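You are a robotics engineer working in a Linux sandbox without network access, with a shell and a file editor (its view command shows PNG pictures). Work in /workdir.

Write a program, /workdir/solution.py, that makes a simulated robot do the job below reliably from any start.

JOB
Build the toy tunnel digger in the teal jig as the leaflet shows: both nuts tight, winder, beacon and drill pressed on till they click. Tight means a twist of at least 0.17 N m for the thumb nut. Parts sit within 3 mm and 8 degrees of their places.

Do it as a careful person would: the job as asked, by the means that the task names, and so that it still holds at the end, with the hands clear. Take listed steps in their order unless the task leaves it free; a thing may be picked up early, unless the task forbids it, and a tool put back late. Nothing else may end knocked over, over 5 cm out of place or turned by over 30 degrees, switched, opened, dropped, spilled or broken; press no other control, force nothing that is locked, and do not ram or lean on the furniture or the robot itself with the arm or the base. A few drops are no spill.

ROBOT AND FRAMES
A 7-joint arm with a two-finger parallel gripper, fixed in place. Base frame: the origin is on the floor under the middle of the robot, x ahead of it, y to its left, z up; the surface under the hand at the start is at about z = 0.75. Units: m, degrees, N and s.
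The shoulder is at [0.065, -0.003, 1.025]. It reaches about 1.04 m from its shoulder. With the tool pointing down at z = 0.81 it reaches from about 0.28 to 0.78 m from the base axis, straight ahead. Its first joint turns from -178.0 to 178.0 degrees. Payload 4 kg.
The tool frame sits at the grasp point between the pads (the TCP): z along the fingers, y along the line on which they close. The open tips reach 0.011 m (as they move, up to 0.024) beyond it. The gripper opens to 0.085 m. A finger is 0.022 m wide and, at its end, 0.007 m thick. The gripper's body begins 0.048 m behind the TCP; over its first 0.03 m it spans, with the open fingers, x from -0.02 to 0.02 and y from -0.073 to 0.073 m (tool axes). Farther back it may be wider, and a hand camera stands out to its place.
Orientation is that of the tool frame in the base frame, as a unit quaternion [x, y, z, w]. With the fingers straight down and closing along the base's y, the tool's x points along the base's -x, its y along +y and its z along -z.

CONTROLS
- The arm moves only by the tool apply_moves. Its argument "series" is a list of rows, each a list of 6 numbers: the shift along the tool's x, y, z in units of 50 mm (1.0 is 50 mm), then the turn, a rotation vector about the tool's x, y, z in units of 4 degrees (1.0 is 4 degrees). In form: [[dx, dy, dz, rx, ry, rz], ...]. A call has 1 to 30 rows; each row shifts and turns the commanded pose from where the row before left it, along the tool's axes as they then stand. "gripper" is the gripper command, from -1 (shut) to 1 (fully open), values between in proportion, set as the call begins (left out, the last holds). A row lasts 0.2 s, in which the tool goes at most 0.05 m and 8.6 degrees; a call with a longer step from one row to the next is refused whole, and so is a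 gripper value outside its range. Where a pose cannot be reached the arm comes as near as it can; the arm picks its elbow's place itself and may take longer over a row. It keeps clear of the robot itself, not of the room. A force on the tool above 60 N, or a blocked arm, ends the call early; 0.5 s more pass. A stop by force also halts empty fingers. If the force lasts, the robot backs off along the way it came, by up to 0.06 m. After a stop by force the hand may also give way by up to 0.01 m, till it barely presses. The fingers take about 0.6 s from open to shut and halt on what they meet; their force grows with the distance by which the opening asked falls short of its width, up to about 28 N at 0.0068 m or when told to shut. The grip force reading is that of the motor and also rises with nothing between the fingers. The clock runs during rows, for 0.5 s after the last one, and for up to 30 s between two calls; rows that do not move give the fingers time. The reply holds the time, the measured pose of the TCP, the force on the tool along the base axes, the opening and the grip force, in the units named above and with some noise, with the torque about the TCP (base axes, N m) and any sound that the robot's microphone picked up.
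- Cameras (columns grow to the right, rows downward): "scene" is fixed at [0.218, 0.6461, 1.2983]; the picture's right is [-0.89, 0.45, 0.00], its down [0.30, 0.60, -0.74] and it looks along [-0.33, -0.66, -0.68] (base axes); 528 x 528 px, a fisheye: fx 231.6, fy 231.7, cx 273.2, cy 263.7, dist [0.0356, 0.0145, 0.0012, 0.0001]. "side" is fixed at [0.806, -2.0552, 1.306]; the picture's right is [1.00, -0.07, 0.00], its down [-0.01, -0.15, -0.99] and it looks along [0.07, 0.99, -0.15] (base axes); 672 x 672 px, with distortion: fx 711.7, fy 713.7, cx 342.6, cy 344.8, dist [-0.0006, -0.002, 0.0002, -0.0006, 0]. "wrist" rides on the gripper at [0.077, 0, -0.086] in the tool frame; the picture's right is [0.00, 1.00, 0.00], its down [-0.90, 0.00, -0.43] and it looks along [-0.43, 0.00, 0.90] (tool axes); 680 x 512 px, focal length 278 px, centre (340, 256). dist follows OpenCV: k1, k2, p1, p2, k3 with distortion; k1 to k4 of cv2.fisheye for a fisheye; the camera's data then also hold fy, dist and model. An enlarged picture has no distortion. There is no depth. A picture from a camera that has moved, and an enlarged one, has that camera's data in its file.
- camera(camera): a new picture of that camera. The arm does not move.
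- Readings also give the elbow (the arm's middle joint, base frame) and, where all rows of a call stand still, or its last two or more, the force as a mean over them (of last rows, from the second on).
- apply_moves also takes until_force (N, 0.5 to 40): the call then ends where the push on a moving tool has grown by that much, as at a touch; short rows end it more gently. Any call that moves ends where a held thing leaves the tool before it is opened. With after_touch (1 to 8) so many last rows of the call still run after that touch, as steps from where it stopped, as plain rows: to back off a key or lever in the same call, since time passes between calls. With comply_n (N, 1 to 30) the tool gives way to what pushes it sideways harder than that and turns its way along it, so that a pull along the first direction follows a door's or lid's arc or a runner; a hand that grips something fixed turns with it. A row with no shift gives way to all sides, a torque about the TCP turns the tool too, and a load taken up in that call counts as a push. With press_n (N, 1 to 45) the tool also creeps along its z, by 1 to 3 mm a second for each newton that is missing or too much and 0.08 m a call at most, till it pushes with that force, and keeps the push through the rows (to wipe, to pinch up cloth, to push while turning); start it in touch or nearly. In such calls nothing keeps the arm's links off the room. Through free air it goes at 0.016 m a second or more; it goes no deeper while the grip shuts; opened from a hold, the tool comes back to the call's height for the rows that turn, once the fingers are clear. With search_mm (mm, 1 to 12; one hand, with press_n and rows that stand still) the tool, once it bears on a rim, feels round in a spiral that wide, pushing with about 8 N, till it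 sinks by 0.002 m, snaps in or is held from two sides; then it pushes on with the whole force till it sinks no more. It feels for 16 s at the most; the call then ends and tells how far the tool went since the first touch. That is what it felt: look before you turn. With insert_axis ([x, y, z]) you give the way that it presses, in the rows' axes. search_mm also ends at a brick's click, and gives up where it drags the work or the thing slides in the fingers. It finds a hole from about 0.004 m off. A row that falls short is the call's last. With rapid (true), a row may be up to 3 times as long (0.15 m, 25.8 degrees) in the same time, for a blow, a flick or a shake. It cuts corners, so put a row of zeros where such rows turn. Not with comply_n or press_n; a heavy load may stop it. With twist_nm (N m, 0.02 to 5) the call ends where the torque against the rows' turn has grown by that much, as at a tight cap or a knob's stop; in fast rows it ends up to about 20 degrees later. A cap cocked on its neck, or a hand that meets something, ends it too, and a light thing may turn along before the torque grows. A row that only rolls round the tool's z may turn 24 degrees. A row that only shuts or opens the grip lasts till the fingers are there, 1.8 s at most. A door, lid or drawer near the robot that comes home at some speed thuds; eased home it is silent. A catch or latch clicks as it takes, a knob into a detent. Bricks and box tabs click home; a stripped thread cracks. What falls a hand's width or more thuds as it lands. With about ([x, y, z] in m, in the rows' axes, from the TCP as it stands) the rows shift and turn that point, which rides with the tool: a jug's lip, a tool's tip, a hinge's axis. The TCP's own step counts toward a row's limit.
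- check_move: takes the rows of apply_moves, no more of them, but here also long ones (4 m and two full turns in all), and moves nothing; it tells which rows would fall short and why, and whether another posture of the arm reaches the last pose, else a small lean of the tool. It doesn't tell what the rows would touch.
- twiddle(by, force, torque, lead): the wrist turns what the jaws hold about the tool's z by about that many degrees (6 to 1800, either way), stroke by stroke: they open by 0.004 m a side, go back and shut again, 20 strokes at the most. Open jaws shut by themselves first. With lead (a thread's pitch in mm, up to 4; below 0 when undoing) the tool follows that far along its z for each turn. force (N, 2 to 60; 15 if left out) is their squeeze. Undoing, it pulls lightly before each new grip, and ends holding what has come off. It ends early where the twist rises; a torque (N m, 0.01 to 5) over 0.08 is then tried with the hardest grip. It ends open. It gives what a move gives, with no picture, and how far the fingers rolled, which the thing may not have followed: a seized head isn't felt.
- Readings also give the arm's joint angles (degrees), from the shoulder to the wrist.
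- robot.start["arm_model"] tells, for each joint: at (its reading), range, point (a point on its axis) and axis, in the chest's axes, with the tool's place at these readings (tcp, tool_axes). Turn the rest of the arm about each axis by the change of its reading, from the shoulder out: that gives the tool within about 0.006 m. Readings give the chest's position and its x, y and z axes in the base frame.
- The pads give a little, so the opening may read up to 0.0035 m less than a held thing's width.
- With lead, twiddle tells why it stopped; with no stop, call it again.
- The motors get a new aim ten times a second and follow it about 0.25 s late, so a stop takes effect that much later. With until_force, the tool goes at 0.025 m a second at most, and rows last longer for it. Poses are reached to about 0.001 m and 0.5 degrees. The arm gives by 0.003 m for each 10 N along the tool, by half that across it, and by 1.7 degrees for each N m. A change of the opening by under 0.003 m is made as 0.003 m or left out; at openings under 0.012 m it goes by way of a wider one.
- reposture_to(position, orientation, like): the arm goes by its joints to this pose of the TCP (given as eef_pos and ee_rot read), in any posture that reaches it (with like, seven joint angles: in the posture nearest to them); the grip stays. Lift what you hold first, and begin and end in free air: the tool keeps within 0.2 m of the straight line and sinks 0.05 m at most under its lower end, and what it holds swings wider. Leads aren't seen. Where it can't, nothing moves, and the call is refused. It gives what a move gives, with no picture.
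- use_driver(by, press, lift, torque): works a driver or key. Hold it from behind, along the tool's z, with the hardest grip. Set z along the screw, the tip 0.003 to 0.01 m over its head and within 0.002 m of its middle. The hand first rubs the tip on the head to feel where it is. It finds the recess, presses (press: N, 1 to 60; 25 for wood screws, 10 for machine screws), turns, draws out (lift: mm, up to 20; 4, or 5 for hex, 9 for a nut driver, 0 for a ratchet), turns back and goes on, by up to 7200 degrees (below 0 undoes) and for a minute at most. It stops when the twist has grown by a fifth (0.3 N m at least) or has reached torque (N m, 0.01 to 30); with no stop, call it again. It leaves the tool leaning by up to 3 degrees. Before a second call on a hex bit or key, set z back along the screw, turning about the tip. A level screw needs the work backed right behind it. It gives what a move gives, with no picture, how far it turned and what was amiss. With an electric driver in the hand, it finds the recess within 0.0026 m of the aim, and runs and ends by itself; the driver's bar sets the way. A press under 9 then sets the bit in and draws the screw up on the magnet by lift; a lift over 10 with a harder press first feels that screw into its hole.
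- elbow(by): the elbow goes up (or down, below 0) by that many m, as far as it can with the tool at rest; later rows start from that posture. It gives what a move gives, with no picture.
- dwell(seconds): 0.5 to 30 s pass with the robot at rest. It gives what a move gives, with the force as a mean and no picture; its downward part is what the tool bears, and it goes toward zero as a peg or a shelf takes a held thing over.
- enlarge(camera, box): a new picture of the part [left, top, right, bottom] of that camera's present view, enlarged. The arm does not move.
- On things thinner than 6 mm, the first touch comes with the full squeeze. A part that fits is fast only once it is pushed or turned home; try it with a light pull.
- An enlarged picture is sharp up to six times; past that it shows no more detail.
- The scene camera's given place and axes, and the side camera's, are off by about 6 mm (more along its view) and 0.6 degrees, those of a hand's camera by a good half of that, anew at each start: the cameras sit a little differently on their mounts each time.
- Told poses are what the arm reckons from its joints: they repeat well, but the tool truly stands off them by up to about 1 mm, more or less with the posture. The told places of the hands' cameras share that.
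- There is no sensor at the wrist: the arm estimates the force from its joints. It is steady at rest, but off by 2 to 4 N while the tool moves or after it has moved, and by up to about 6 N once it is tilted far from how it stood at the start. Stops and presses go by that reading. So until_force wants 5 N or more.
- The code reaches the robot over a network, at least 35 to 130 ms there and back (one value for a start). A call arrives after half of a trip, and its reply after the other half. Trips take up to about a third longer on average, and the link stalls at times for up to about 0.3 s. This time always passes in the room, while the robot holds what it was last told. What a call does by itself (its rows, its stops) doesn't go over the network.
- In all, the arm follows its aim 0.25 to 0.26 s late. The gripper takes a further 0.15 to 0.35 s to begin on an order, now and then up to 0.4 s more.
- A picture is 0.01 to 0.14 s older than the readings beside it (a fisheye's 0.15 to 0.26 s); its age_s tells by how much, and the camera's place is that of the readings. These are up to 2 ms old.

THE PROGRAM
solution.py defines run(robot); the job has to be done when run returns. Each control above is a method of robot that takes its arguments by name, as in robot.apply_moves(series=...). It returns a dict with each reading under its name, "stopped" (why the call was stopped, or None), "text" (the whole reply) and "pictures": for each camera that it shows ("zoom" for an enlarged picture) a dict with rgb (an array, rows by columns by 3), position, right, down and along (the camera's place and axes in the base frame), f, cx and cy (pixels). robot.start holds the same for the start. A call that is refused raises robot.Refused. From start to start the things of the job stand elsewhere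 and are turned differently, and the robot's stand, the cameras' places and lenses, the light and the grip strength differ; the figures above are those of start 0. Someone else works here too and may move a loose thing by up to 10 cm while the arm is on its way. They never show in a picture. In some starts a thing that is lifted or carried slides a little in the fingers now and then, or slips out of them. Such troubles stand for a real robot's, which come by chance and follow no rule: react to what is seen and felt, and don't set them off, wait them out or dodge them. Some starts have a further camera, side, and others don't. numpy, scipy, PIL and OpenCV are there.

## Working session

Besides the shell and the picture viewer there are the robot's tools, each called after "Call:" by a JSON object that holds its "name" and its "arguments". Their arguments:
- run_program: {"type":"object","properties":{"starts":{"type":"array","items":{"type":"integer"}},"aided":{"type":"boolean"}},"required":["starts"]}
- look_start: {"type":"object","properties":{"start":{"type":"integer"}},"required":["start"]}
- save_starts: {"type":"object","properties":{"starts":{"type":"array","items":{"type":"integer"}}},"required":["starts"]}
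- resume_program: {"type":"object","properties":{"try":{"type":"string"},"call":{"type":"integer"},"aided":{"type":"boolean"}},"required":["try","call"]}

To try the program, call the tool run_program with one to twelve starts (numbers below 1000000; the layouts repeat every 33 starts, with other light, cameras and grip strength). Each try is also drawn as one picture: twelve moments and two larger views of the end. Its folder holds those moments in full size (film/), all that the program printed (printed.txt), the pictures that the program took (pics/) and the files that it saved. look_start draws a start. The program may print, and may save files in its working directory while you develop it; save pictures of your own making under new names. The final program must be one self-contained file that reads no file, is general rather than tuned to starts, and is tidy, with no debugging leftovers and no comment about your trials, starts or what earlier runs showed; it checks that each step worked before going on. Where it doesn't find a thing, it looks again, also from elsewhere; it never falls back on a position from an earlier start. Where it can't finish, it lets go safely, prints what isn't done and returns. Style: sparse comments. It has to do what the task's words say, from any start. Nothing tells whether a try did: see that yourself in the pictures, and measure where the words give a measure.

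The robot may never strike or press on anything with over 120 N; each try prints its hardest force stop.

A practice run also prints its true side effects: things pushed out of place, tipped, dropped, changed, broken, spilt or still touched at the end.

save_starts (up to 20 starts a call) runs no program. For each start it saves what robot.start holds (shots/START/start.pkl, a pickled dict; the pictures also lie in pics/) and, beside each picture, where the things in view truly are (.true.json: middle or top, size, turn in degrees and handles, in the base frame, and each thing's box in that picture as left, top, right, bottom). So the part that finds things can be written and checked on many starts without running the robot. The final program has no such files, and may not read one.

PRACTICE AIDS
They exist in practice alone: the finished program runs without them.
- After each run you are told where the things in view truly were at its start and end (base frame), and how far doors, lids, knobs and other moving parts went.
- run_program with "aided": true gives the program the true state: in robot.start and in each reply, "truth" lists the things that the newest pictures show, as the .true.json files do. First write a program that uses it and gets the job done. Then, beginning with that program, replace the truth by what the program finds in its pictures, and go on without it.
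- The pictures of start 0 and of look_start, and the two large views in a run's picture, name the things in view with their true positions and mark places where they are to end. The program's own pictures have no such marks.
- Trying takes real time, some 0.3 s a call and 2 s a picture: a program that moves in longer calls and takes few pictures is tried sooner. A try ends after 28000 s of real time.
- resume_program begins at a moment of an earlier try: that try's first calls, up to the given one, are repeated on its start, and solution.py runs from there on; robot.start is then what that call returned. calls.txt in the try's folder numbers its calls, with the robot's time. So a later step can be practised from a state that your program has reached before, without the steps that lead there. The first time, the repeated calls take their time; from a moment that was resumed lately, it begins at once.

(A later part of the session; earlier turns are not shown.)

```bash
cd /workdir/dev && cat s7_bench.py
```

```text
# ---------------------------------------------------------------- seeing and handling things on the bench

class Trouble(Exception):
    """A step went wrong in a way that another try may mend."""


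class Lost(Exception):
    """The job can't go on."""


def block(x, y, z):
    return Shape(paint('wood', box(x, y, z) / MM), pitch=60, skin=400)


class Workplace:
    def __init__(self, robot):
        self.arm, self.kinds = Arm(robot), make_kinds()
        self.things, self.walls = [], []
        self.jig = self.area = self.held = self.held_width = self.grip = self.opening = None
        self.bench = block((-1.5, 1.5), (-1.5, 1.5), (-0.05, 0)), flat(0, 0, BENCH)
        self.clutter = block((-1.5, 1.5), (-1.5, 1.5), (0, 0.07)), flat(0, 0, BENCH)

    def known(self, *without):
        return bodies(t for t in self.things if t not in without)

    def site(self, thing, T, exit=None):
        return Site(thing.kind, T, self.known(thing) + self.walls, self.bench, exit)

    def travel(self, target):
        arm = self.arm
        load = [(hand_shape(arm.width), np.eye(4))] + ([(self.held.shape, inv(self.grip))] if self.held else [])
        obstacles = self.known(self.held) + self.walls + [self.bench if self.held else self.clutter]
        frame = self.jig.pose if self.jig else np.eye(4)
        aside = [shifted(T, -frame[:3, 1] * max(apply(inv(frame), T[:3, 3])[1] + 0.07, 0)) for T in (arm.aim, target)]
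        path = route(arm.aim, target, load, obstacles, aside, 0.025 if self.held else 0.04)
        if path is None:
            raise Trouble('no free way')
        if not arm.glide(path):
            log('glide stopped', arm.reply['stopped'], gap(arm.tool, target), arm.reply['joint angles'], arm.sounds)  #D
            raise Trouble('the arm was stopped on its way')

    def gaze(self, point, distance, lean=10, spin=0):
        """Points the camera at a place; tells whether the arm could."""
        obstacles = self.known() + self.walls + [self.bench]
        for more in (0, 8, 16, 25, 35):
            T = self.arm.facing(point, distance, lean + more, spin)
            if np.isfinite(strain(T)) and clearance(hand_shape(self.arm.width), T, obstacles) >= 0.02:
                self.travel(T)
                return True
        return False

    def patch(self, u, v, height=0.0):
        return self.arm.photo(apply(self.jig.pose, box(u, v, (0, height))), 0.005)

    def find_jig(self):
        arm, shape = self.arm, jig_shape()
        ahead = azimuth(arm.tool[:3, 3])
        for side in (0, 40, -40):
            point = SHOULDER * [1, 1, 0] + rot(EZ, ahead + side) @ [0.6, 0, BENCH]
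            if not self.gaze(point, 0.5, 20):
                continue
            view = arm.photo()
            pixels = view.smooth(2.0).reshape(-1, 3)
            white = np.median(pixels[pixels.min(1) > np.percentile(pixels.min(1), 75)], 0)
            arm.white = 255 * white / white.max()
            area = flat(*point), np.full(2, -0.5), np.full(2, 0.5)
            starts = [flat(*p[:2], BENCH, azimuth(p) - 90 + a) for p in likely_spots([view], shape, area, 0.025, [], 3)
                      for a in range(-60, 61, 5)]
            for _, T in best_of([view], shape, starts, grid(0.03, 0.005), 0.005):
                T = fit([view], shape, T, (30, 30, 5, 0, 0, 10), reaches=(6, 4, 3, 2))
                log('jig', T[:3, 3], yaw_of(T), agreement([view], shape, T))  #D
                if agreement([view], shape, T)[0] > 0.25:
                    self.jig = Thing('jig', shape, T)
                    self.things += [self.jig, Thing('leaflet', leaflet_shape(), T @ flat(0, 0.085, 0))]
                    return
        raise Trouble('the jig was not found')

    def sweep(self):
        """Enlarged pictures that cover the bench."""
        views = []
        for u in (0.38, 0.03, -0.28):
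            if self.gaze(apply(self.jig.pose, (u, 0.01, 0)), 0.5):
                views += [self.patch((u - 0.185, u + 0.185), (v - 0.1, v + 0.1)) for v in (-0.15, 0.02, 0.19)]
        return views

    def measure_up(self):
        """Calibrates the camera on the jig, then finds the leaflet, the bench's edges and the parts."""
        jig, leaflet = self.things
        views = self.sweep()
        stands = [seeing(views, jig.shape, jig.pose, 1)]
        for spin, lean, distance in ((90, 0, 0.27), (0, 28, 0.27), (0, 0, 0.22), (-90, 0, 0.27)):
            if self.gaze(apply(jig.pose, (0, 0, 0.03)), distance, lean, spin):
                stands.append([self.patch((0, u), (-0.055, 0.055), 0.03) for u in (-0.115, 0.115)])
        frame = jig.pose = calibrate(self.arm, stands, jig.shape, jig.pose)
        log('mount', (self.arm.mount - TOLD_MOUNT)[:3, 3] / MM, [round(agreement(v, jig.shape, frame)[0], 2) for v in stands], 'jig', frame[:3, 3], yaw_of(frame))  #D

        starts = [frame @ flat(0, 0.09, 0, a) for a in range(-8, 9, 2)]
        shifts = grid(0.1, 0.005, (frame[:3, 0], 0.4 * frame[:3, 1]))
        score, T = best_of(views, leaflet.shape, starts, shifts, 0.004, bodies([jig]))[0]
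        leaflet.pose = fit(views, leaflet.shape, T, (20, 20, 1, 0, 0, 4), bodies([jig]), reaches=(6, 4, 3, 2, 1.5))
        left, front, back = [bench_edge(views, frame, outward, span, self.known())
                             for outward, span in ((-EX, (-0.25, 0.15)), (-EY, (-0.3, 0.4)), (EY, (-0.55, 0.35)))]
        log('leaflet', score, (inv(frame) @ leaflet.pose)[:3, 3], yaw_of(inv(frame) @ leaflet.pose), 'edges', left, front, back)  #D
        self.area = frame, np.array([-left, -front]), np.array([0.7, back])
        self.walls = [(block((-left - 0.5, -left - 0.1), (-1, 1), (0, 1)), frame),
                      (block((-1, 1), (back + 0.03, back + 0.5), (0, 1)), frame)]

        for name, kind in self.kinds.items():
            found = discover(views, kind, kind.stands[0], self.area, self.known())
            for _ in range(kind.count):
                found = [f for f in found if clearance(kind.shape, f[1], self.known()) > -2.5 * MM]
                log('found', name, [round(f[0], 2) for f in found[:2]], found and (inv(frame) @ found[0][1])[:2, 3])  #D
                if found:
                    self.things.append(Thing(name, kind.shape, found[0][1], kind))
                    if name == 'shaft':
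                        self.things.append(Thing('rest', rest_shape(), found[0][1] @ flat(0, 0, -22 * MM)))

    def inspect(self, thing):
        """Measures a standing part from close by; tells whether it is there."""
        shape, others = thing.shape, nearby(self.known(thing), thing.pose[:3, 3], 0.2)
        views = [self.arm.photo(apply(thing.pose, shape.corners), 0.015)]
        period, fits = thing.kind.period_at(thing.pose), []
        for k, start in enumerate(turned(shape, thing.pose, np.arange(0, period or 1, 90))):
            T = settle(views, shape, start, 8 * MM, min(np.degrees(5 * MM / shape.radius), period / 2), others)
            score, count = agreement(views, shape, T, others)
            fits.append((score * (0.93 if k else 1), count, T))
        score, count, T = max(fits, key=lambda f: f[0])
        log('inspect', thing.name, [round(f[0], 2) for f in fits], count, 'moved', (T - thing.pose)[:3, 3] / MM, gap(T, thing.pose)[1])  #D
        shot(views[0], [(shape, T)], others, 'inspect ' + thing.name)  #D
        if score < 0.3 or count < 20:
            return False
        thing.pose = T
        return True

    def study(self, thing, point):
        """Works out from close pictures how a part lies near a point; tells whether it is there."""
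        kind, shape, views = thing.kind, thing.shape, []
        for spin, lean in ((0, 0), (70, 10), (-70, 10), (0, 35)):
            if len(views) < 2 and self.gaze(point, 0.22, lean, spin):
                views.append(self.arm.photo(point + grid(shape.radius, shape.radius, np.eye(3)), 0.015))
        known, found = self.known(), []
        for stand in kind.stands:
            start = shifted(stand, np.r_[(point - apply(stand, shape.middle))[:2], BENCH])
            found += pinpoint(views, shape, kind.period_at(stand), [start], max(0.012, 0.4 * shape.radius), known)
        score, T = max(found, key=lambda f: f[0], default=(0, None))
        log('study', thing.name, len(views), sorted([round(f[0], 2) for f in found])[::-1][:8], T is not None and angle(T[:3, 2], EZ))  #D
        [shot(v, [(shape, T)] if score else [], [], 'study ' + thing.name, k) for k, v in enumerate(views)]  #D
        if score > 0.3:
            thing.pose = T
        return score > 0.3

    def search(self, thing):
        """Looks for a part round its last place, again from another side, and then all over the bench."""
        kind, centre, tried = thing.kind, np.r_[thing.pose[:2, 3], BENCH], []
        self.things.remove(thing)
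        try:
            for spin in (0, 70, None):
                if spin is None:
                    views = self.sweep()
                elif self.gaze(centre, 0.36, 0, spin):
                    views = [self.arm.photo(apply(flat(*centre, yaw_of(self.arm.tool)), box((-0.11, 0.11), (-0.14, 0.14), (0, 0))))]
                else:
                    continue
                found = [f for stand in kind.stands for f in discover(views, kind, stand, self.area, self.known())]
                found.sort(key=lambda f: -f[0])
                log('search', thing.name, spin, [(round(f[0], 2), (f[1][:3, 3] - centre) / MM) for f in found[:3]])  #D
                shot(views[0], [(kind.shape, f[1]) for f in found[:1]], [], 'search ' + thing.name)  #D
                for score, T in found[:6]:
                    point = apply(T, kind.shape.middle)
                    if score > max(0.08, 0.6 * found[0][0]) and all(np.linalg.norm(point - p) > 0.012 for p in tried):
                        tried.append(point)
                        if self.study(thing, point):
                            return
            for spin, lean in ((0, 0), (70, 10), (-70, 10), (0, 35)):  #D
                self.gaze(centre + 0.04 * EZ, 0.25, lean, spin) and shot(self.arm.photo(centre + grid(0.07, 0.07, np.eye(3))), [], [], 'lost ' + thing.name)  #D
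        finally:
            self.things.append(thing)
        raise Lost(f'the {thing.name} was not found')

    def spots(self, thing, obstacles=()):
        """Sites on free parts of the bench for a part, upright or lying as it does now."""
        kind, T, obstacles = thing.kind, thing.pose, [*self.known(thing), *obstacles]
        stands = [S for S in kind.stands[1:] if angle(kind.alike[:, :3, :3] @ S[2, :3], T[2, :3]).min() < 30]
        stands += kind.stands[:thing.name != 'shaft']
        return [self.site(thing, spot) for S in stands for spot in free_spots(kind, S, self.area, obstacles, T[:3, 3])]

    def plan(self, thing, goal):
        """A way to take a part to the goal site, or else to a place on the bench from which it can be taken further."""
        source = self.site(thing, thing.pose)
        plan = first_move([source, goal])
        if plan.cost > 6:
            plan = first_move([source, *self.spots(thing), goal])
        if not plan.grip:
            raise Trouble(f'no grip on the {thing.name}')
        return plan

    def pick(self, thing, goal):
        """Takes a part off the bench; returns the plan by which it is held."""
        arm = self.arm
        for _ in range(5):
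            plan = self.plan(thing, goal)
            grip = plan.pick.turn @ plan.grip.tool
            log('plan', thing.name, plan.cost, plan.grip.cost, plan.pick.cost, plan.place.cost, plan.target is goal, 'tilt', angle((thing.pose @ grip)[:3, 2], -EZ), 'roll', posture(thing.pose @ grip)[2])  #D
            before = thing.pose
            self.travel(before @ grip @ flat(0, 0, -HOVER))
            arm.open_to(plan.pick.opening)
            if not self.inspect(thing):
                self.search(thing)
            elif np.all(np.less(gap(before @ grip, thing.pose @ grip), (4 * MM, 5))):
                break
        else:
            raise Trouble(f'the {thing.name} would not keep still')
        T = thing.pose @ grip
        arm.steer(T @ flat(0, 0, -0.02), T, 0.004)
        if gap(T, arm.tool)[0] < 3 * MM and self.seize(thing, plan.grip.width):
            offset = apply(inv(T), arm.tool[:3, 3]) * [1, 0, 1]
            self.grip, self.opening = plan.place.turn @ plan.grip.tool @ pose(offset), plan.place.opening
            arm.run(line(arm.aim, within_reach(shifted(arm.aim, 0.02 * EZ)), 0.007))
            return plan
        log('not gripped', gap(T, arm.tool), arm.width)  #D
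        arm.open_to(plan.pick.opening)
        arm.run(line(arm.aim, T @ flat(0, 0, -HOVER), 0.02))
        raise Trouble(f'the {thing.name} was not gripped')

    def seize(self, thing, width):
        self.arm.open_to(0)
        if max(width - 4 * MM, 0.6 * width) < self.arm.width < width + 3 * MM:
            self.held, self.held_width = thing, self.arm.width
        return self.held is not None

    def holding(self):
        return self.held is not None and self.arm.width > 0.5 * self.held_width

    def check_hold(self, view):
        """Measures how the held part sits in the fingers, allowing for a slide where it isn't as it was."""
        arm, shape, tool = self.arm, self.held.shape, self.arm.tool
        if not self.holding():
            raise Trouble(f'the {self.held.name} slipped out')
        expected = tool @ inv(self.grip)
        others = nearby(self.known(self.held), tool[:3, 3], 0.15)
        frame = dict(others=others, axes=tool[:3, :3], about=tool[:3, 3])
        T = fit([view], shape, expected, (0.7, 0.5, 0.05, 1, 1, 1), **frame)
        score = agreement([view], shape, T, others)[0]
        pivots = [nudge(expected, np.r_[0, 0, 0, np.radians(a) * tool[:3, 1]], tool[:3, 3]) for a in np.arange(-24, 25, 2.0)]
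        slides = [shifted(P, z * tool[:3, 2]) for P in pivots for z in (0, 0.005)]
        _, slid = best_of([view], shape, slides, grid(0.01, 0.001, (tool[:3, 0], 0.2 * tool[:3, 1])), 0.6 * MM, others)[0]
        slid = fit([view], shape, slid, (3, 0.5, 3, 1.5, 4, 1.5), **frame)
        slid_score = agreement([view], shape, slid, others)[0]
        d, e = [inv(tool) @ X @ self.grip for X in (T, slid)]  #D
        log('hold', score, d[:3, 3] / MM, rotvec(d[:3, :3]), 'slid', slid_score, e[:3, 3] / MM, rotvec(e[:3, :3]), 'w', arm.width / MM)  #D
        if slid_score > 1.15 * score + 0.02 or abs(apply(inv(tool), (T @ self.grip)[:3, 3])[0]) > 1.8 * MM:
            log('SLID')  #D
            T, score = slid, slid_score
        if score < 0.2:
            raise Trouble(f'the {self.held.name} lies askew in the fingers')
        self.grip, self.held.pose = inv(T) @ tool, T

    def let_go(self, exit):
        arm = self.arm
        self.held.pose, self.held = arm.tool @ inv(self.grip), None
        arm.run([arm.tool], rest=1)
        arm.open_to(self.opening)
        arm.run(line(arm.aim, within_reach(shifted(arm.aim, exit)), 0.012), rest=1)

    def set_down(self, T):
        arm, thing = self.arm, self.held
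        self.travel(within_reach(shifted(T @ self.grip, 0.025 * EZ)))
        view = arm.photo(apply(arm.tool @ inv(self.grip), thing.shape.corners), 0.015)
        self.check_hold(view)
        arm.feel(shifted(T @ self.grip, 0.008 * EZ), 0.005) and arm.feel(shifted(T @ self.grip, -2 * MM * EZ))
        self.let_go(0.04 * EZ)
        thing.pose = T

    def bring(self, thing, goal):
        """Takes hold of a part so that it can go to the goal site, setting it down for a new grip where need be."""
        for _ in range(5):
            plan = self.pick(thing, goal)
            if plan.target is goal:
                return
            self.set_down(plan.target.pose)
        raise Trouble(f'no good grip on the {thing.name}')

    def recover(self):
        """Empties the hand: a held part goes back onto the bench, a lost one is looked for."""
        thing, arm = self.held, self.arm
        if self.holding():
            thing.pose = arm.tool @ inv(self.grip)
            places = [site.pose @ S for site in self.spots(thing) for S in thing.kind.alike]
            sites = [(float(strain(T @ self.grip)) + 2 * gap(T, arm.tool)[0], k, T) for k, T in enumerate(places)]
            obstacles = self.known(thing) + self.walls + [self.bench]
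            for cost, _, T in sorted(sites, key=lambda s: s[0]):
                if np.isfinite(cost) and clearance(hand_shape(self.opening), T @ self.grip, obstacles) > MM:
                    return self.set_down(T)
        elif thing:
            log('DROPPED', thing.name, apply(inv(self.jig.pose), arm.tool[:3, 3]), arm.sounds)  #D
            self.held, thing.pose = None, flat(*(arm.tool @ inv(self.grip))[:2, 3], BENCH)
            self.search(thing)
```

```bash
cd /workdir/dev && cat s8_job.py tail.py; cat t8.py; cat lg.py; cat vs.py; cat t4.py
```

```text
# ---------------------------------------------------------------- the job

# entry: how far out the part is clear of the toy; snug: where its close fit begins; stop: where it first comes to rest (mm)
Step = collections.namedtuple('Step', 'name support place entry snug stop')
STEPS = [Step(name, support, flat(*np.array(at) * MM, yaw), *np.array(depths) * MM) for name, support, at, yaw, depths in (
    ('chassis', 'jig', (0, 0, 28.1), 0, (12, 12, 0)),
    ('axle', 'chassis', (-66, 0, 13.5), 0, (45, 19, 0)),
    ('axle', 'chassis', (66, 0, 13.5), 0, (45, 19, 0)),
    ('motor', 'chassis', (-40, 0, 3), 0, (27, 8, 0)),
    ('red gear', 'chassis', (0, 0, 19.6), 0, (50, 50, 0)),
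    ('blue gear', 'chassis', (33, 0, 19.6), 180 / 14, (17, 17, 0)),
    ('shaft', 'chassis', (86, 0, 38), 0, (11, 11, 0)),
    ('shell', 'chassis', (0, 0, 30), 0, (40, 27, 0)),
    ('nut', 'chassis', (0, 0, 55.4), 0, (14, 14, 6.2)),
    ('nut', 'chassis', (-82, 0, 55.4), 0, (14, 14, 6.2)),
    ('winder', 'motor', (0, 0, 53), 0, (13, 13, 1.6)),
    ('seat', 'shell', (56, 0, 25.4), 0, (6, 6, 0)),
    ('cab', 'shell', (56, 0, 25.4), 0, (31, 6, 0)),
    ('beacon', 'cab', (0, 0, 42), 0, (7, 7, 1.3)),
    ('pipe', 'shell', (19, 18.5, 25.4), 0, (15, 15, 0)),
    ('pipe', 'shell', (19, -18.5, 25.4), 0, (15, 15, 0)),
    ('drill', 'shaft', (19, 0, 0), 0, (26, 20, 3)))]
PRESSED = ('winder', 'beacon', 'drill')


class Builder(Workplace):
    def __init__(self, robot):
        super().__init__(robot)
        self.fitted = []

    def named(self, name):
        return next(t for t in [self.jig, *self.fitted] if t.name == name)

    def home(self, step):
        return self.named(step.support).pose @ step.place

    def way_out(self, step):
        return self.home(step)[:3, 0] if step.name == 'drill' else EZ

    def short(self, step):
        """How far the held part still is from home, along its way in."""
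        return (self.arm.tool @ inv(self.grip) - self.home(step))[:3, 3] @ self.way_out(step)

    def fetch(self, step):
        loose = [t for t in self.things if t.name == step.name and t not in self.fitted]
        thing = min(loose, key=lambda t: gap(t.pose, self.home(step))[0])
        self.bring(thing, self.site(thing, self.home(step), (step.entry + 0.015) * self.way_out(step)))

    def hemmed_in(self):
        """A loose part that the growing toy would put out of reach, and the finished toy."""
        places, toy, fixed = {'jig': self.jig.pose}, [], bodies(t for t in self.things if not t.kind)
        for step in STEPS:
            places[step.name] = places[step.support] @ step.place
            toy.append((self.kinds[step.name].shape, places[step.name]))
        for thing in self.things:
            if thing.kind:
                turn = max(k for k, step in enumerate(STEPS) if step.name == thing.name)
                now, then = [Site(thing.kind, thing.pose, fixed + toy[:k], self.bench) for k in (0, turn)]
                if not then.has_grip(3) and now.has_grip(3):
                    return thing, toy
        return None, toy

    def make_room(self):
        for _ in range(8):
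            try:
                self.recover()
                thing, toy = self.hemmed_in()
                if not thing:
                    return
                log('HEMMED', thing.name)  #D
                for goal in self.spots(thing, toy)[:1]:
                    self.bring(thing, goal)
                    self.set_down(goal.pose)
            except Trouble as trouble:  #D
                log('TROUBLE', trouble)  #D
            except Trouble:
                continue

    def take_aim(self, step):
        """Over the part's place, measures the part in the fingers and what it goes onto."""
        arm, thing, support = self.arm, self.held, self.named(step.support)
        hover = shifted(self.home(step), (step.entry + 0.015) * self.way_out(step))
        for aside in (0, 0.05):
            self.travel(within_reach(shifted(hover @ self.grip, -aside * self.jig.pose[:3, 1])))
            view = arm.photo(np.vstack([apply(T, thing.shape.corners) for T in (self.home(step), arm.tool @ inv(self.grip))]), 0.02)
            self.check_hold(view)
            middle = self.home(step)[:3, 3]
            others = nearby(self.known(support), middle, 0.2)
            T = fit([view], support.shape, support.pose, (1.2, 1.2, 0, 0, 0, 0.7), others, about=middle, reaches=(2.5, 1.5, 0.8, 0.4))
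            score, count = agreement([view], support.shape, T, others)
            log('support', support.name, score, count, apply(inv(self.home(step)), (T @ step.place)[:3, 3]) / MM, yaw_of(inv(support.pose) @ T), 'tilt', angle(arm.tool[:3, 2], -EZ), 'roll', posture(arm.tool)[2], 'd', posture(arm.tool)[0])  #D
            shot(view, [(support.shape, T), (thing.shape, thing.pose)], [o for o in others if o[0] is not thing.shape], 'over ' + thing.name)  #D
            if score * count > 4:
                support.pose = T
                break
        hover = within_reach(shifted(self.home(step), (step.entry + 0.015) * self.way_out(step)) @ self.grip)
        if np.any(np.greater(gap(arm.aim, hover), (0.006, 3))):
            self.travel(hover)

    def insert(self, step):
        """Brings the held part to rest in its place; tells whether it got there."""
        arm, home, out = self.arm, self.home(step), self.way_out(step)
        if not (np.isfinite(strain(home @ self.grip)) and clearance(hand_shape(arm.width), home @ self.grip, self.known(self.held)) > 0):
            raise Trouble(f'the {step.name} has slid too far in the fingers')
        arm.sounds = []
        arm.steer(shifted(home, (step.snug + 2 * MM) * out) @ self.grip, shifted(home, -2.5 * MM * out) @ self.grip)
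        where = lambda: apply(inv(home), (arm.tool @ inv(self.grip))[:3, 3]) / MM  #D
        log('insert', where(), 'force', arm.force @ home[:3, :3], arm.sounds)  #D
        if step.stop + 2.2 * MM < self.short(step) < step.snug + 3 * MM and self.holding():
            arm.grope(-out)
            log('  groped', where(), 'force', arm.force @ home[:3, :3], arm.sounds)  #D
        if self.short(step) > step.stop + 2.2 * MM:
            return False
        if step.name in PRESSED:
            for force in (10, 16, 22, 28):
                if not self.clicked():
                    arm.feel(shifted(arm.aim, -0.022 * out), 0.0015, force)
                    log('press', force, where(), arm.sounds)  #D
            return self.clicked()
        return True

    def clicked(self):
        return any('snap' in sound or 'click' in sound for sound in self.arm.sounds)

    def tighten(self, home, height):
        """Screws a nut down in half turns. The fingers open only across the toy, where they clear the pegs."""
        arm, stiff = self.arm, 0
        across = [pose(home[:3, 3] + (9 * MM + finger_reach(0.0248)) * EZ, home[:3, :3] @ rot(EZ, a) @ DOWN) for a in (0, 180)]
        first = max(across, key=lambda T: posture(T)[2])
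        arm.open_to(0.03)
        self.travel(shifted(first, (height + 0.02) * EZ))
        for stroke in range(30):
            arm.run([shifted(first, (height + 0.004) * EZ), shifted(first, height * EZ)])
            arm.open_to(0)
            if arm.width < 0.02:
                raise Trouble('the nut is not between the fingers')
            free = arm.roll(180, 14, twist_nm=0.25)
            turned = wrap(yaw_of(first) - yaw_of(arm.aim) - 90) + 90
            height = max(height - turned / 360 * MM, 0)
            free or log('stroke', stroke, turned, 'h', height / MM, 'at', apply(inv(home), arm.tool[:3, 3]) / MM, 'w', arm.width / MM, 'F', arm.force, extra(arm.reply)[:50])  #D
            stiff = stiff + 1 if not free and turned < 45 else 0
            arm.open_to(0.03)
            arm.run([shifted(arm.aim, (0.035 if stiff == 3 else 0.008) * EZ)], rest=2 * (stiff == 3))
            if stiff == 3:
                return
            arm.roll(-turned, 14)
        raise Trouble('the nut does not get tight')

    def verify(self, step, thing, height=0.0):
        """Looks at a part on the toy; tells whether it sits in its place."""
        home = shifted(self.home(step), height * EZ)
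        view = self.arm.photo(apply(home, thing.shape.corners), 0.015)
        others = nearby(self.known(thing), home[:3, 3], 0.2)
        thing.pose = fit([view], thing.shape, home, (1.5, 1.5, 0.1, 0, 0, 2 if thing.kind.period else 0), others)
        score, count = agreement([view], thing.shape, thing.pose, others)
        free = fit([view], thing.shape, thing.pose, (2, 2, 3, 4, 4, 2 if thing.kind.period else 0), others)  #D
        log('placed', thing.name, score, count, apply(inv(home), thing.pose[:3, 3]) / MM, yaw_of(inv(home) @ thing.pose), 'free', agreement([view], thing.shape, free, others)[0], apply(inv(home), free[:3, 3]) / MM, rotvec((inv(home) @ free)[:3, :3]))  #D
        shot(view, [(thing.shape, thing.pose)], others, 'placed ' + thing.name)  #D
        return score > 0.25 and gap(home, thing.pose)[0] < 2.8 * MM

    def install(self, step):
        arm, thing, out = self.arm, self.held, self.way_out(step)
        for _ in range(4):
            self.take_aim(step)
            if self.insert(step):
                break
            arm.feel(shifted(arm.aim, (step.entry + 0.012 - self.short(step)) * out), 0.005, 20)
        else:
            raise Trouble(f'the {step.name} does not go in')
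        height = self.short(step)
        self.let_go(0.04 * EZ)
        self.fitted.append(thing)
        if step.name == 'nut':
            self.verify(step, thing, step.stop)
            self.tighten(shifted(thing.pose, -step.stop * EZ), step.stop)
        if not self.verify(step, thing):
            log('NOT SEATED')  #D

    def fit_part(self, step):
        count = len(self.fitted)
        for _ in range(6):
            try:
                self.recover()
                self.fetch(step)
                self.install(step)
                return
            except Trouble as trouble:
                log('TROUBLE', trouble)  #D
                reason = trouble
                if len(self.fitted) > count:
                    break
        raise reason


def run(robot):
    builder = Builder(robot)
    builder.find_jig()
    builder.measure_up()
    builder.make_room()
    for step in STEPS:
        builder.fit_part(step)


# ================= development only
import pickle, time, os, traceback
np.set_printoptions(precision=2, suppress=True, linewidth=200)
CALLS = [0]; SHOTS = [0]; T0 = time.time()
def log(*a):
    f = lambda x: ('%.2f' % x if abs(x) > 0.9 or x == 0 else '%.3g' % x) if isinstance(x, (float, np.floating)) else '(' + ' '.join(map(f, x)) + ')' if isinstance(x, (tuple, list, np.ndarray)) else str(x)
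    g = lambda x: np.round(x, 1 if np.abs(x).max() > 1 else 3) if isinstance(x, np.ndarray) and x.size else x
    with open('log.txt', 'a') as o: print(CALLS[0], *[f(g(x)) for x in a], file=o)
def shot(view, items, others, text, k=''):
    im = (255 * (view.rgb / 255) ** 0.7).astype('u1').copy()
    for i, (shape, T) in enumerate(items):
        for p in view.edges(shape, T, [o for j, o in enumerate(items) if j != i] + list(others), most=900)[1]:
            cv2.circle(im, tuple(np.round(p * 16).astype(int)), 14, (255, 0, 255), -1, cv2.LINE_AA, 4)
    im = im[::-1, ::-1].copy(); cv2.putText(im, f'{CALLS[0]} {text}', (4, 24), 0, 0.8, (255, 0, 0), 2)
    cv2.imwrite(f'v{CALLS[0]:04d}{k}.jpg', im[..., ::-1])
    w = WORLD[0]
    pickle.dump(dict(view=dict(tool=view.tool, f=view.f, centre=view.centre, width=view.width, rgb=view.rgb.astype('u1')), text=text, state=state_of(w)), open(f'v{CALLS[0]:04d}{k}.pkl', 'wb'))
WORLD = [None]
def extra(r): return ' | '.join(r['text'].split('chest axes')[1].split('\n')[1:])
class Counted:
    def __init__(s, robot): s._r = robot; s.start = robot.start; s.Refused = robot.Refused
    def __getattr__(s, name):
        def call(**k):
            r = getattr(s._r, name)(**k); CALLS[0] += 1
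            with open('replies.txt', 'a') as o: print(CALLS[0], name, {a: (len(b) if a == 'series' else b) for a, b in k.items()}, {a: b for a, b in r.items() if a not in ('pictures', 'truth', 'text', 'chest axes', 'chest position')}, repr(r.get('text')), file=o)
            return r
        return call
def state_of(w):
    return dict(mount=w.arm.mount, white=w.arm.white, aim=w.arm.aim, tool=w.arm.tool, area=w.area, things=[(t.name, t.pose) for t in w.things], fitted=[w.things.index(t) for t in w.fitted], calls=CALLS[0],
                held=w.held and w.things.index(w.held), held_width=w.held_width, grip=w.grip, opening=w.opening, pic={k: v for k, v in w.arm.robot.start['pictures']['wrist'].items()} if False else None)
def restore(w, s):
    w.arm.mount, w.arm.white, w.arm.aim, w.area, CALLS[0] = s['mount'], s['white'], s['aim'], s['area'], s['calls']
    fixed = dict(jig=jig_shape, leaflet=leaflet_shape, rest=rest_shape)
    w.things = [Thing(n, fixed[n](), T) if n in fixed else Thing(n, w.kinds[n].shape, T, w.kinds[n]) for n, T in s['things']]
    w.jig = w.things[0]; w.fitted = [w.things[i] for i in s['fitted']]
    w.held, w.grip, w.opening = s['held'] and w.things[s['held']], s['grip'], s['opening']
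    frame, lo, hi = w.area
    w.walls = [(block((lo[0] - 0.5, lo[0] - 0.1), (-1, 1), (0, 1)), frame), (block((-1, 1), (hi[1] + 0.03, hi[1] + 0.5), (0, 1)), frame)]
def run(robot):
    w = WORLD[0] = Builder(Counted(robot))
    try:
        if RESUME:
            restore(w, pickle.load(open(RESUME, 'rb')))
            w.arm.robot.start = dict(w.arm.robot.start, pictures=dict(wrist=dict(rgb=np.zeros((512, 680, 3)), **pickle.load(open(os.path.dirname(RESUME) + '/cam.pkl', 'rb')))))
        else:
            w.find_jig(); w.measure_up()
        pickle.dump({k: w.arm.robot.start['pictures']['wrist'][k] for k in ('f', 'cx', 'cy')}, open('cam.pkl', 'wb'))
        if not w.fitted:
            pickle.dump(state_of(w), open('state_.pkl', 'wb')); w.make_room()
        for k in range(len(w.fitted), UNTIL):
            pickle.dump(state_of(w), open(f'state{k}.pkl', 'wb'))
            log('=== step', k, STEPS[k].name, 'clock', w.arm.reply['clock'], 'real', time.time() - T0)
            w.fit_part(STEPS[k])
        pickle.dump(state_of(w), open(f'state{UNTIL}.pkl', 'wb'))
    except Exception:
        log(traceback.format_exc()); print(traceback.format_exc()[-120:])
from t6 import *
from truth import truth
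NAMES={'black chassis':'chassis','wheel axle':'axle','white motor':'motor','green shaft':'shaft','yellow shell':'shell','exhaust pipe':'pipe','red seat':'seat','orange cab':'cab','thumb nut':'nut','blue beacon':'beacon','silver winder':'winder','red gear':'red gear','blue gear':'blue gear'}
BASE=world('../runs/018_start0/state0.pkl')
def jig_of(s):
    p=pickle.load(open(f'/workdir/shots/{s}/start.pkl','rb'))['pictures']['scene']
    h,sa,v=cv2.split(cv2.cvtColor(p['rgb'].astype('f4')/255,cv2.COLOR_RGB2HSV))
    ys,xs=np.nonzero((abs(h-183)<20)&(sa>.3)&(v>.12))
    K=np.array([[p['f'],0,p['cx']],[0,p.get('fy',p['f']),p['cy']],[0,0,1.]])
    q=cv2.fisheye.undistortPoints(np.c_[xs,ys].astype('f8')[:,None],K,np.array(p['dist'],'f8'))[:,0]
    ray=q[:,:1]*p['right']+q[:,1:]*np.array(p['down'])+p['along']; P=p['position']+ray*(0.778-p['position'][2])/ray[:,2:]
    c=np.mean([t['centre'] for t in truth(s)],0); P=P[np.linalg.norm(P-c,axis=1)<.35]
    P=P[np.linalg.norm(P-np.median(P,0),axis=1)<.15]
    (x,y),(a,b),ang=cv2.minAreaRect(P[:,:2].astype('f4')*1000)
    if a<b: ang+=90
    az=azimuth([x/1000,y/1000]); ang=45*round(np.mean([az-90+wrap(t['yaw']-az+90,180) for t in truth(s) if t['name']=='wheel axle'])/45); ang=-45 if s==17 else ang; P2=apply(flat(0,0,0,-ang),P); c=np.percentile(P2,[6,94],axis=0).mean(0); x,y,_=apply(flat(0,0,0,ang),c)*1000
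    return flat(x/1000,y/1000,BENCH,ang),max(a,b)
def layout(s):
    w=BASE; J,L=jig_of(s); K=w.kinds
    w.things=w.things[:2]; w.jig.pose=J; w.things[1].pose=J@flat(.018,.098,0); w.fitted=[]; w.held=None
    w.area=J,np.array([-.389,-.235]),np.array([.7,.267]); w.walls=[(sh,J) for sh,_ in w.walls]
    for t in truth(s):
        n=NAMES[t['name']]; k=K[n]; T=flat(*t['centre'][:2],BENCH,t['yaw']-90*(n=='shaft'))@k.stands[0]
        w.things.append(Thing(n,k.shape,T,k))
        if n=='shaft': w.things.append(Thing('rest',REST,T@flat(0,0,-.022)))
    k=K['drill']; w.things.append(Thing('drill',k.shape,J@flat(.187,-.065,0,0)@k.stands[0],k))
    return w,L
REST=rest_shape()
def solve(w,step,thing=None):
    thing=thing or min([t for t in w.things if t.name==step.name and t not in w.fitted],key=lambda t:gap(t.pose,w.home(step))[0])
    goal=w.site(thing,w.home(step),(step.entry+.015)*w.way_out(step)); out=[]
    for _ in range(5):
        try: p=w.plan(thing,goal)
        except Trouble: out.append('FAIL'); break
        out.append(round(float(p.cost),1)); thing.pose=p.target.pose
        if p.target is goal: break
    thing.pose=w.home(step); w.fitted.append(thing); return out
if __name__=='__main__':
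  for s in map(int,sys.argv[1:]):
    w,L=layout(s); t=time.time()
    for _ in range(3):
        th,toy=w.hemmed_in()
        if not th: break
        g=w.spots(th,toy)[0]; print(s,'hemmed',th.name,round(w.plan(th,g).cost,1),(inv(w.jig.pose)@g.pose)[:2,3]); th.pose=g.pose
    res=[(st.name,solve(w,st)) for st in STEPS]
    print(s,f'L{L:.0f} r{np.hypot(*(w.jig.pose[:2,3]-SHOULDER[:2])):.2f} y{yaw_of(w.jig.pose):.0f} t{time.time()-t:.0f}',*[f'{n}{o}' for n,o in res if len(o)>1 or o[0]=='FAIL' or o[0]>5.5],flush=True)
import sys,glob,re
# lg.py run: short digest of each start's log
for d in sorted(glob.glob(f'/workdir/runs/{sys.argv[1]}*')):
    L=open(d+'/log.txt').read().split('\n'); step=''; out=[]
    for l in L:
        if '===' in l: step=l.split('step ')[1].split(' clock')[0]; last=l
        elif re.search('TROUBLE|SLID|DROPPED|NOT SEATED|Error|search |glide|not gripped|grope ',l) or (' plan ' in l and 'False' in l): out.append(f'   [{step}] '+l[:int(sys.argv[2]) if len(sys.argv)>2 else 130])
    print(d.split('/')[-1],last if step else ''); print('\n'.join(out[:int(sys.argv[3]) if len(sys.argv)>3 else 14]))
import sys,glob,cv2,numpy as np
# vs.py run cols [from to]
d=glob.glob(f'/workdir/runs/{sys.argv[1]}*')[0]; cols=int(sys.argv[2])
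fs=sorted(glob.glob(d+'/v*.jpg'))
if len(sys.argv)==5 and sys.argv[3]=='-': fs=[f for f in fs if int(f.split('/v')[-1][:4]) in map(int,sys.argv[4].split(','))]
elif len(sys.argv)>3: fs=[f for f in fs if int(sys.argv[3])<=int(f.split('/v')[-1][:4])<=int(sys.argv[4])]
W=min(680,1700//cols)
ims=[cv2.resize(cv2.imread(f),(W,W*512//680),interpolation=cv2.INTER_AREA) for f in fs]
while len(ims)%cols: ims.append(ims[0]*0)
cv2.imwrite('/workdir/pics/m.png',np.vstack([np.hstack(ims[i:i+cols]) for i in range(0,len(ims),cols)]))
from dv import *
exec(open('tail.py').read().split('def run(')[0].replace("with open('log.txt', 'a') as o: print(CALLS[0], *[f(g(x)) for x in a], file=o)","print(*[f(g(x)) for x in a])"))
import dv
dv.log=log; dv.extra=extra; dv.shot=lambda *a:None
class R: start=dict(eef_pos=[.3,.3,1],ee_rot=[0,1,0,0],gripper_width=.05,wrist_force=[0,0,0])
def world(f):
    w=Builder(R()); s=pickle.load(open(f,'rb')); s=s.get('state',s); restore(w,s); w.arm.tool=s['tool']; return w
if __name__=='__main__':
    w=world('../runs/016_start8/state16.pkl'); d=[t for t in w.things if t.name=='drill'][0]
    goal=w.site(d,w.named('shaft').pose@STEPS[16].place,0.04*w.jig.pose[:3,0]); src=w.site(d,d.pose)
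    for i,g in enumerate(d.kind.grips):
        print(i,src.strains[i],src.stance(i).cost,goal.strains[i],goal.stance(i).cost, clearance(hand_shape(g.width+.014),g.tool,[(d.shape,np.eye(4))]))
```

View /workdir/start0/pics/000_wrist.png

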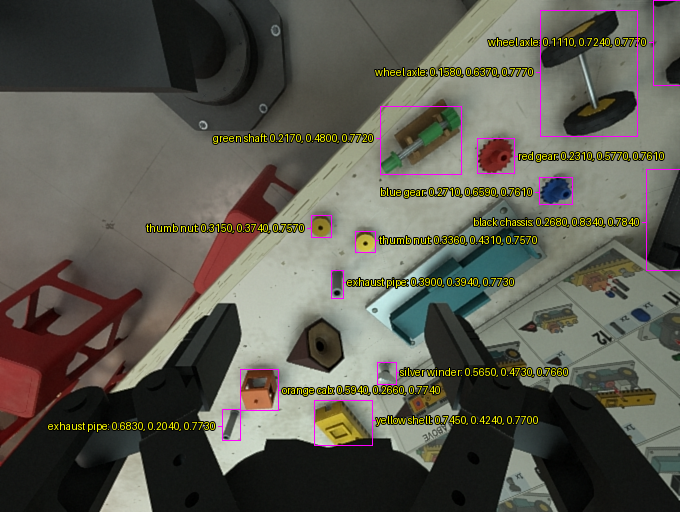

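```bash
cd /workdir/dev && ls /workdir/pics | head -50; ls /workdir/runs | tail -20; cat dv.py; cat t6.py; cat t10.py; cat replay.py; (time python t8.py $(seq 0 2 32) > t8_even.txt 2>&1 &) ; (python t8.py $(seq 1 2 31) > t8_odd.txt 2>&1 &) ; sleep 1
```

```text
lay0.png
lay1.png
leaf1.png
leaf2.png
m.png
m2.png
m29.png
m8.png
m_scene.png
m_wrist.png
p1.png
p2.png
016_start8
017_start8
018_start0
018_start1
018_start2
018_start3
019_start0
019_start1
019_start10
019_start16
019_start2
019_start29
019_start3
019_start7
020_start0
020_start1
020_start10
020_start16
020_start3
020_start7
import pickle,glob,os,sys,time
for _f in sorted(glob.glob('/workdir/dev/s[1-9]_*.py')): exec(compile(open(_f).read(),_f,'exec'))
np.set_printoptions(precision=4,suppress=True,linewidth=160)
class Eye: 
    def __init__(s,m=None,white=(255,255,255)): s.mount=TOLD_MOUNT.copy() if m is None else m; s.white=np.array(white,'f4')
def mkview(d,eye):
    v=View.__new__(View); v.tool,v.f,v.centre,v.width=d['tool'],d['f'],d['centre'],d['width']; v.rgb=d['rgb'].astype('f4'); v.size=np.array(v.rgb.shape[1::-1]); v.cache={}; v.eye=eye; return v
def load(f,eye): return [mkview(d,eye) for d in pickle.load(open(f,'rb'))]
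def draw(view,items,gamma=0.7,others=()):
    im=(255*(view.rgb/255)**gamma).astype('u1').copy()
    for i,(shape,T) in enumerate(items):
        pts,px,n=view.edges(shape,T,[o for j,o in enumerate(items) if j!=i]+list(others),most=5000)
        for p,q in zip(px,n):
            t=np.array([q[1],-q[0]])*1.0
            cv2.line(im,tuple(np.round((p-t)*16).astype(int)),tuple(np.round((p+t)*16).astype(int)),(255,0,255),1,cv2.LINE_AA,4)
    return im
def sheet(ims,cols,path='/workdir/pics/m.png',flip=True,scale=1):
    ims=[i[::-1,::-1] if flip else i for i in ims]
    while len(ims)%cols: ims.append(ims[0]*0)
    W=np.vstack([np.hstack(ims[i:i+cols]) for i in range(0,len(ims),cols)])
    if scale!=1: W=cv2.resize(W,None,fx=scale,fy=scale,interpolation=cv2.INTER_AREA)
    cv2.imwrite(path,W[...,::-1])
from t4 import *
def topview(w,extra=(),path='/workdir/pics/m.png',ret=False):
    im=np.full((640,1100,3),255,'u1'); F=inv(w.jig.pose)
    P=lambda p:np.int32(np.c_[(p[:,0]+.45)*1000,(0.33-p[:,1])*1000])
    for r in (0.3,0.5,0.66,0.8):
        a=np.radians(np.arange(0,360,2.)); cv2.polylines(im,[P(apply(F,np.c_[.06+r*np.cos(a),r*np.sin(a),0*a]))],1,(200,200,255))
    _,lo,hi=w.area; cv2.rectangle(im,*map(tuple,P(np.array([lo,hi])).tolist()),(0,0,0))
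    for col,items in (((90,90,90),w.known()),((0,0,255),extra)):
        for shape,T in items:
            for s in shape.solids: cv2.polylines(im,[cv2.convexHull(P(apply(F@T,s.pts)))],1,col)
    if ret: return im
    cv2.imwrite(path,im)
if __name__=='__main__':
  ims=[]
  for s in (0,1):
    w=world(f'../runs/018_start{s}/state0.pkl'); step=STEPS[0]
    th=[t for t in w.things if t.name=='chassis'][0]
    src=w.site(th,th.pose); goal=w.site(th,w.home(step),0.027*EZ)
    ok=[i for i in range(len(th.kind.grips)) if np.isfinite(src.stance(i).cost)]
    print(s,len(ok),[(i,round(src.stance(i).cost,1),round(th.kind.grips[i].cost,1)) for i in ok][:12], np.isfinite(src.strains).sum())
    sp=free_spots(th.kind,w.area,w.known(th),th.pose[:3,3]); print(len(sp))
    ims.append(topview(w,[(th.shape,T) for T in sp],ret=True))
  cv2.imwrite('/workdir/pics/m.png',cv2.resize(np.hstack(ims),None,fx=.75,fy=.75,interpolation=cv2.INTER_AREA))
from replay import *
def stands_of(run):
    w=Builder(Replay(run)); got={}
    class Stop(Exception): pass
    def cal(eye,stands,shape,T): got.update(stands=stands,T=T); raise Stop
    real=dv.calibrate; dv.calibrate=cal; dv.log=lambda *a:None
    sw=w.sweep
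    def sweep(): got['sweep']=sw(); return got['sweep']
    w.sweep=sweep
    try: w.find_jig(); w.measure_up()
    except Stop: pass
    dv.calibrate=real
    return w,got
if __name__=='__main__':
  for s in map(int,sys.argv[1:]):
    w,g=stands_of(f'../runs/020_start{s}'); T=calibrate(w.arm,g['stands'],w.jig.shape,g['T'])
    print(s,(w.arm.mount-TOLD_MOUNT)[:3,3]*1000,rotvec(w.arm.mount[:3,:3]@TOLD_MOUNT[:3,:3].T),T[:3,3]*1000,yaw_of(T))
    for vs in g['stands']:
        F=fit(vs,w.jig.shape,T,(5,5,0,0,0,2),reaches=(5,4,3,2.5,1.5,1,.6,.4))
        print('   roll',round(posture(vs[0].tool)[2]),'tilt',round(angle(vs[0].tool[:3,2],-EZ)),'agree %.2f'%agreement(vs,w.jig.shape,T)[0],'own %.2f'%agreement(vs,w.jig.shape,F)[0],(inv(T)@F)[:3,3]*1000,round(yaw_of(inv(T)@F),2))
from t4 import *
import json,ast,resource
from PIL import Image
class Replay:
    Refused=Exception
    def __init__(s,run):
        s.run=run; s.n=0; st=int(run.split('start')[-1])%33
        s.start=pickle.load(open(f'/workdir/shots/{st}/start.pkl','rb'))
        s.pics=sorted(f for f in glob.glob(run+'/pics/*.png') if '/000_' not in f)
        s.lines=open(run+'/replies.txt').read().split('\n')
    def __getattr__(s,name):
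        def call(**k):
            l=s.lines[s.n]; s.n+=1; assert l.split()[1]==name,(l[:40],name)
            body=l[l.index("} {")+2:]; d=None
            for m in range(len(body)):
                if body[m]=='}':
                    try: d=ast.literal_eval(body[:m+1]); break
                    except Exception: pass
            d['pictures']={}
            for f in [s.pics.pop(0)] if name in ('camera','enlarge') else []:
                j=json.load(open(f[:-4]+'.json')); j['rgb']=np.array(Image.open(f))[...,:3]; d['pictures'][f.split('_')[-1][:-4]]=j
            return d
        return call
if __name__=='__main__':
    t=time.time(); w=WORLD[0]=Builder(Replay(sys.argv[1])); print('built',resource.getrusage(0).ru_maxrss/1e3,time.time()-t)
    if len(sys.argv)<3: dv.log=lambda *a:None
    elif sys.argv[2]=='old':
        g={}; exec(open(sys.argv[1]+'/solution.py').read(),g); g['log']=lambda *a:None; w=g['Builder'](Replay(sys.argv[1]))
    w.find_jig(); w.measure_up(); print('MB',resource.getrusage(0).ru_maxrss/1e3,'s',time.time()-t,time.process_time())
```

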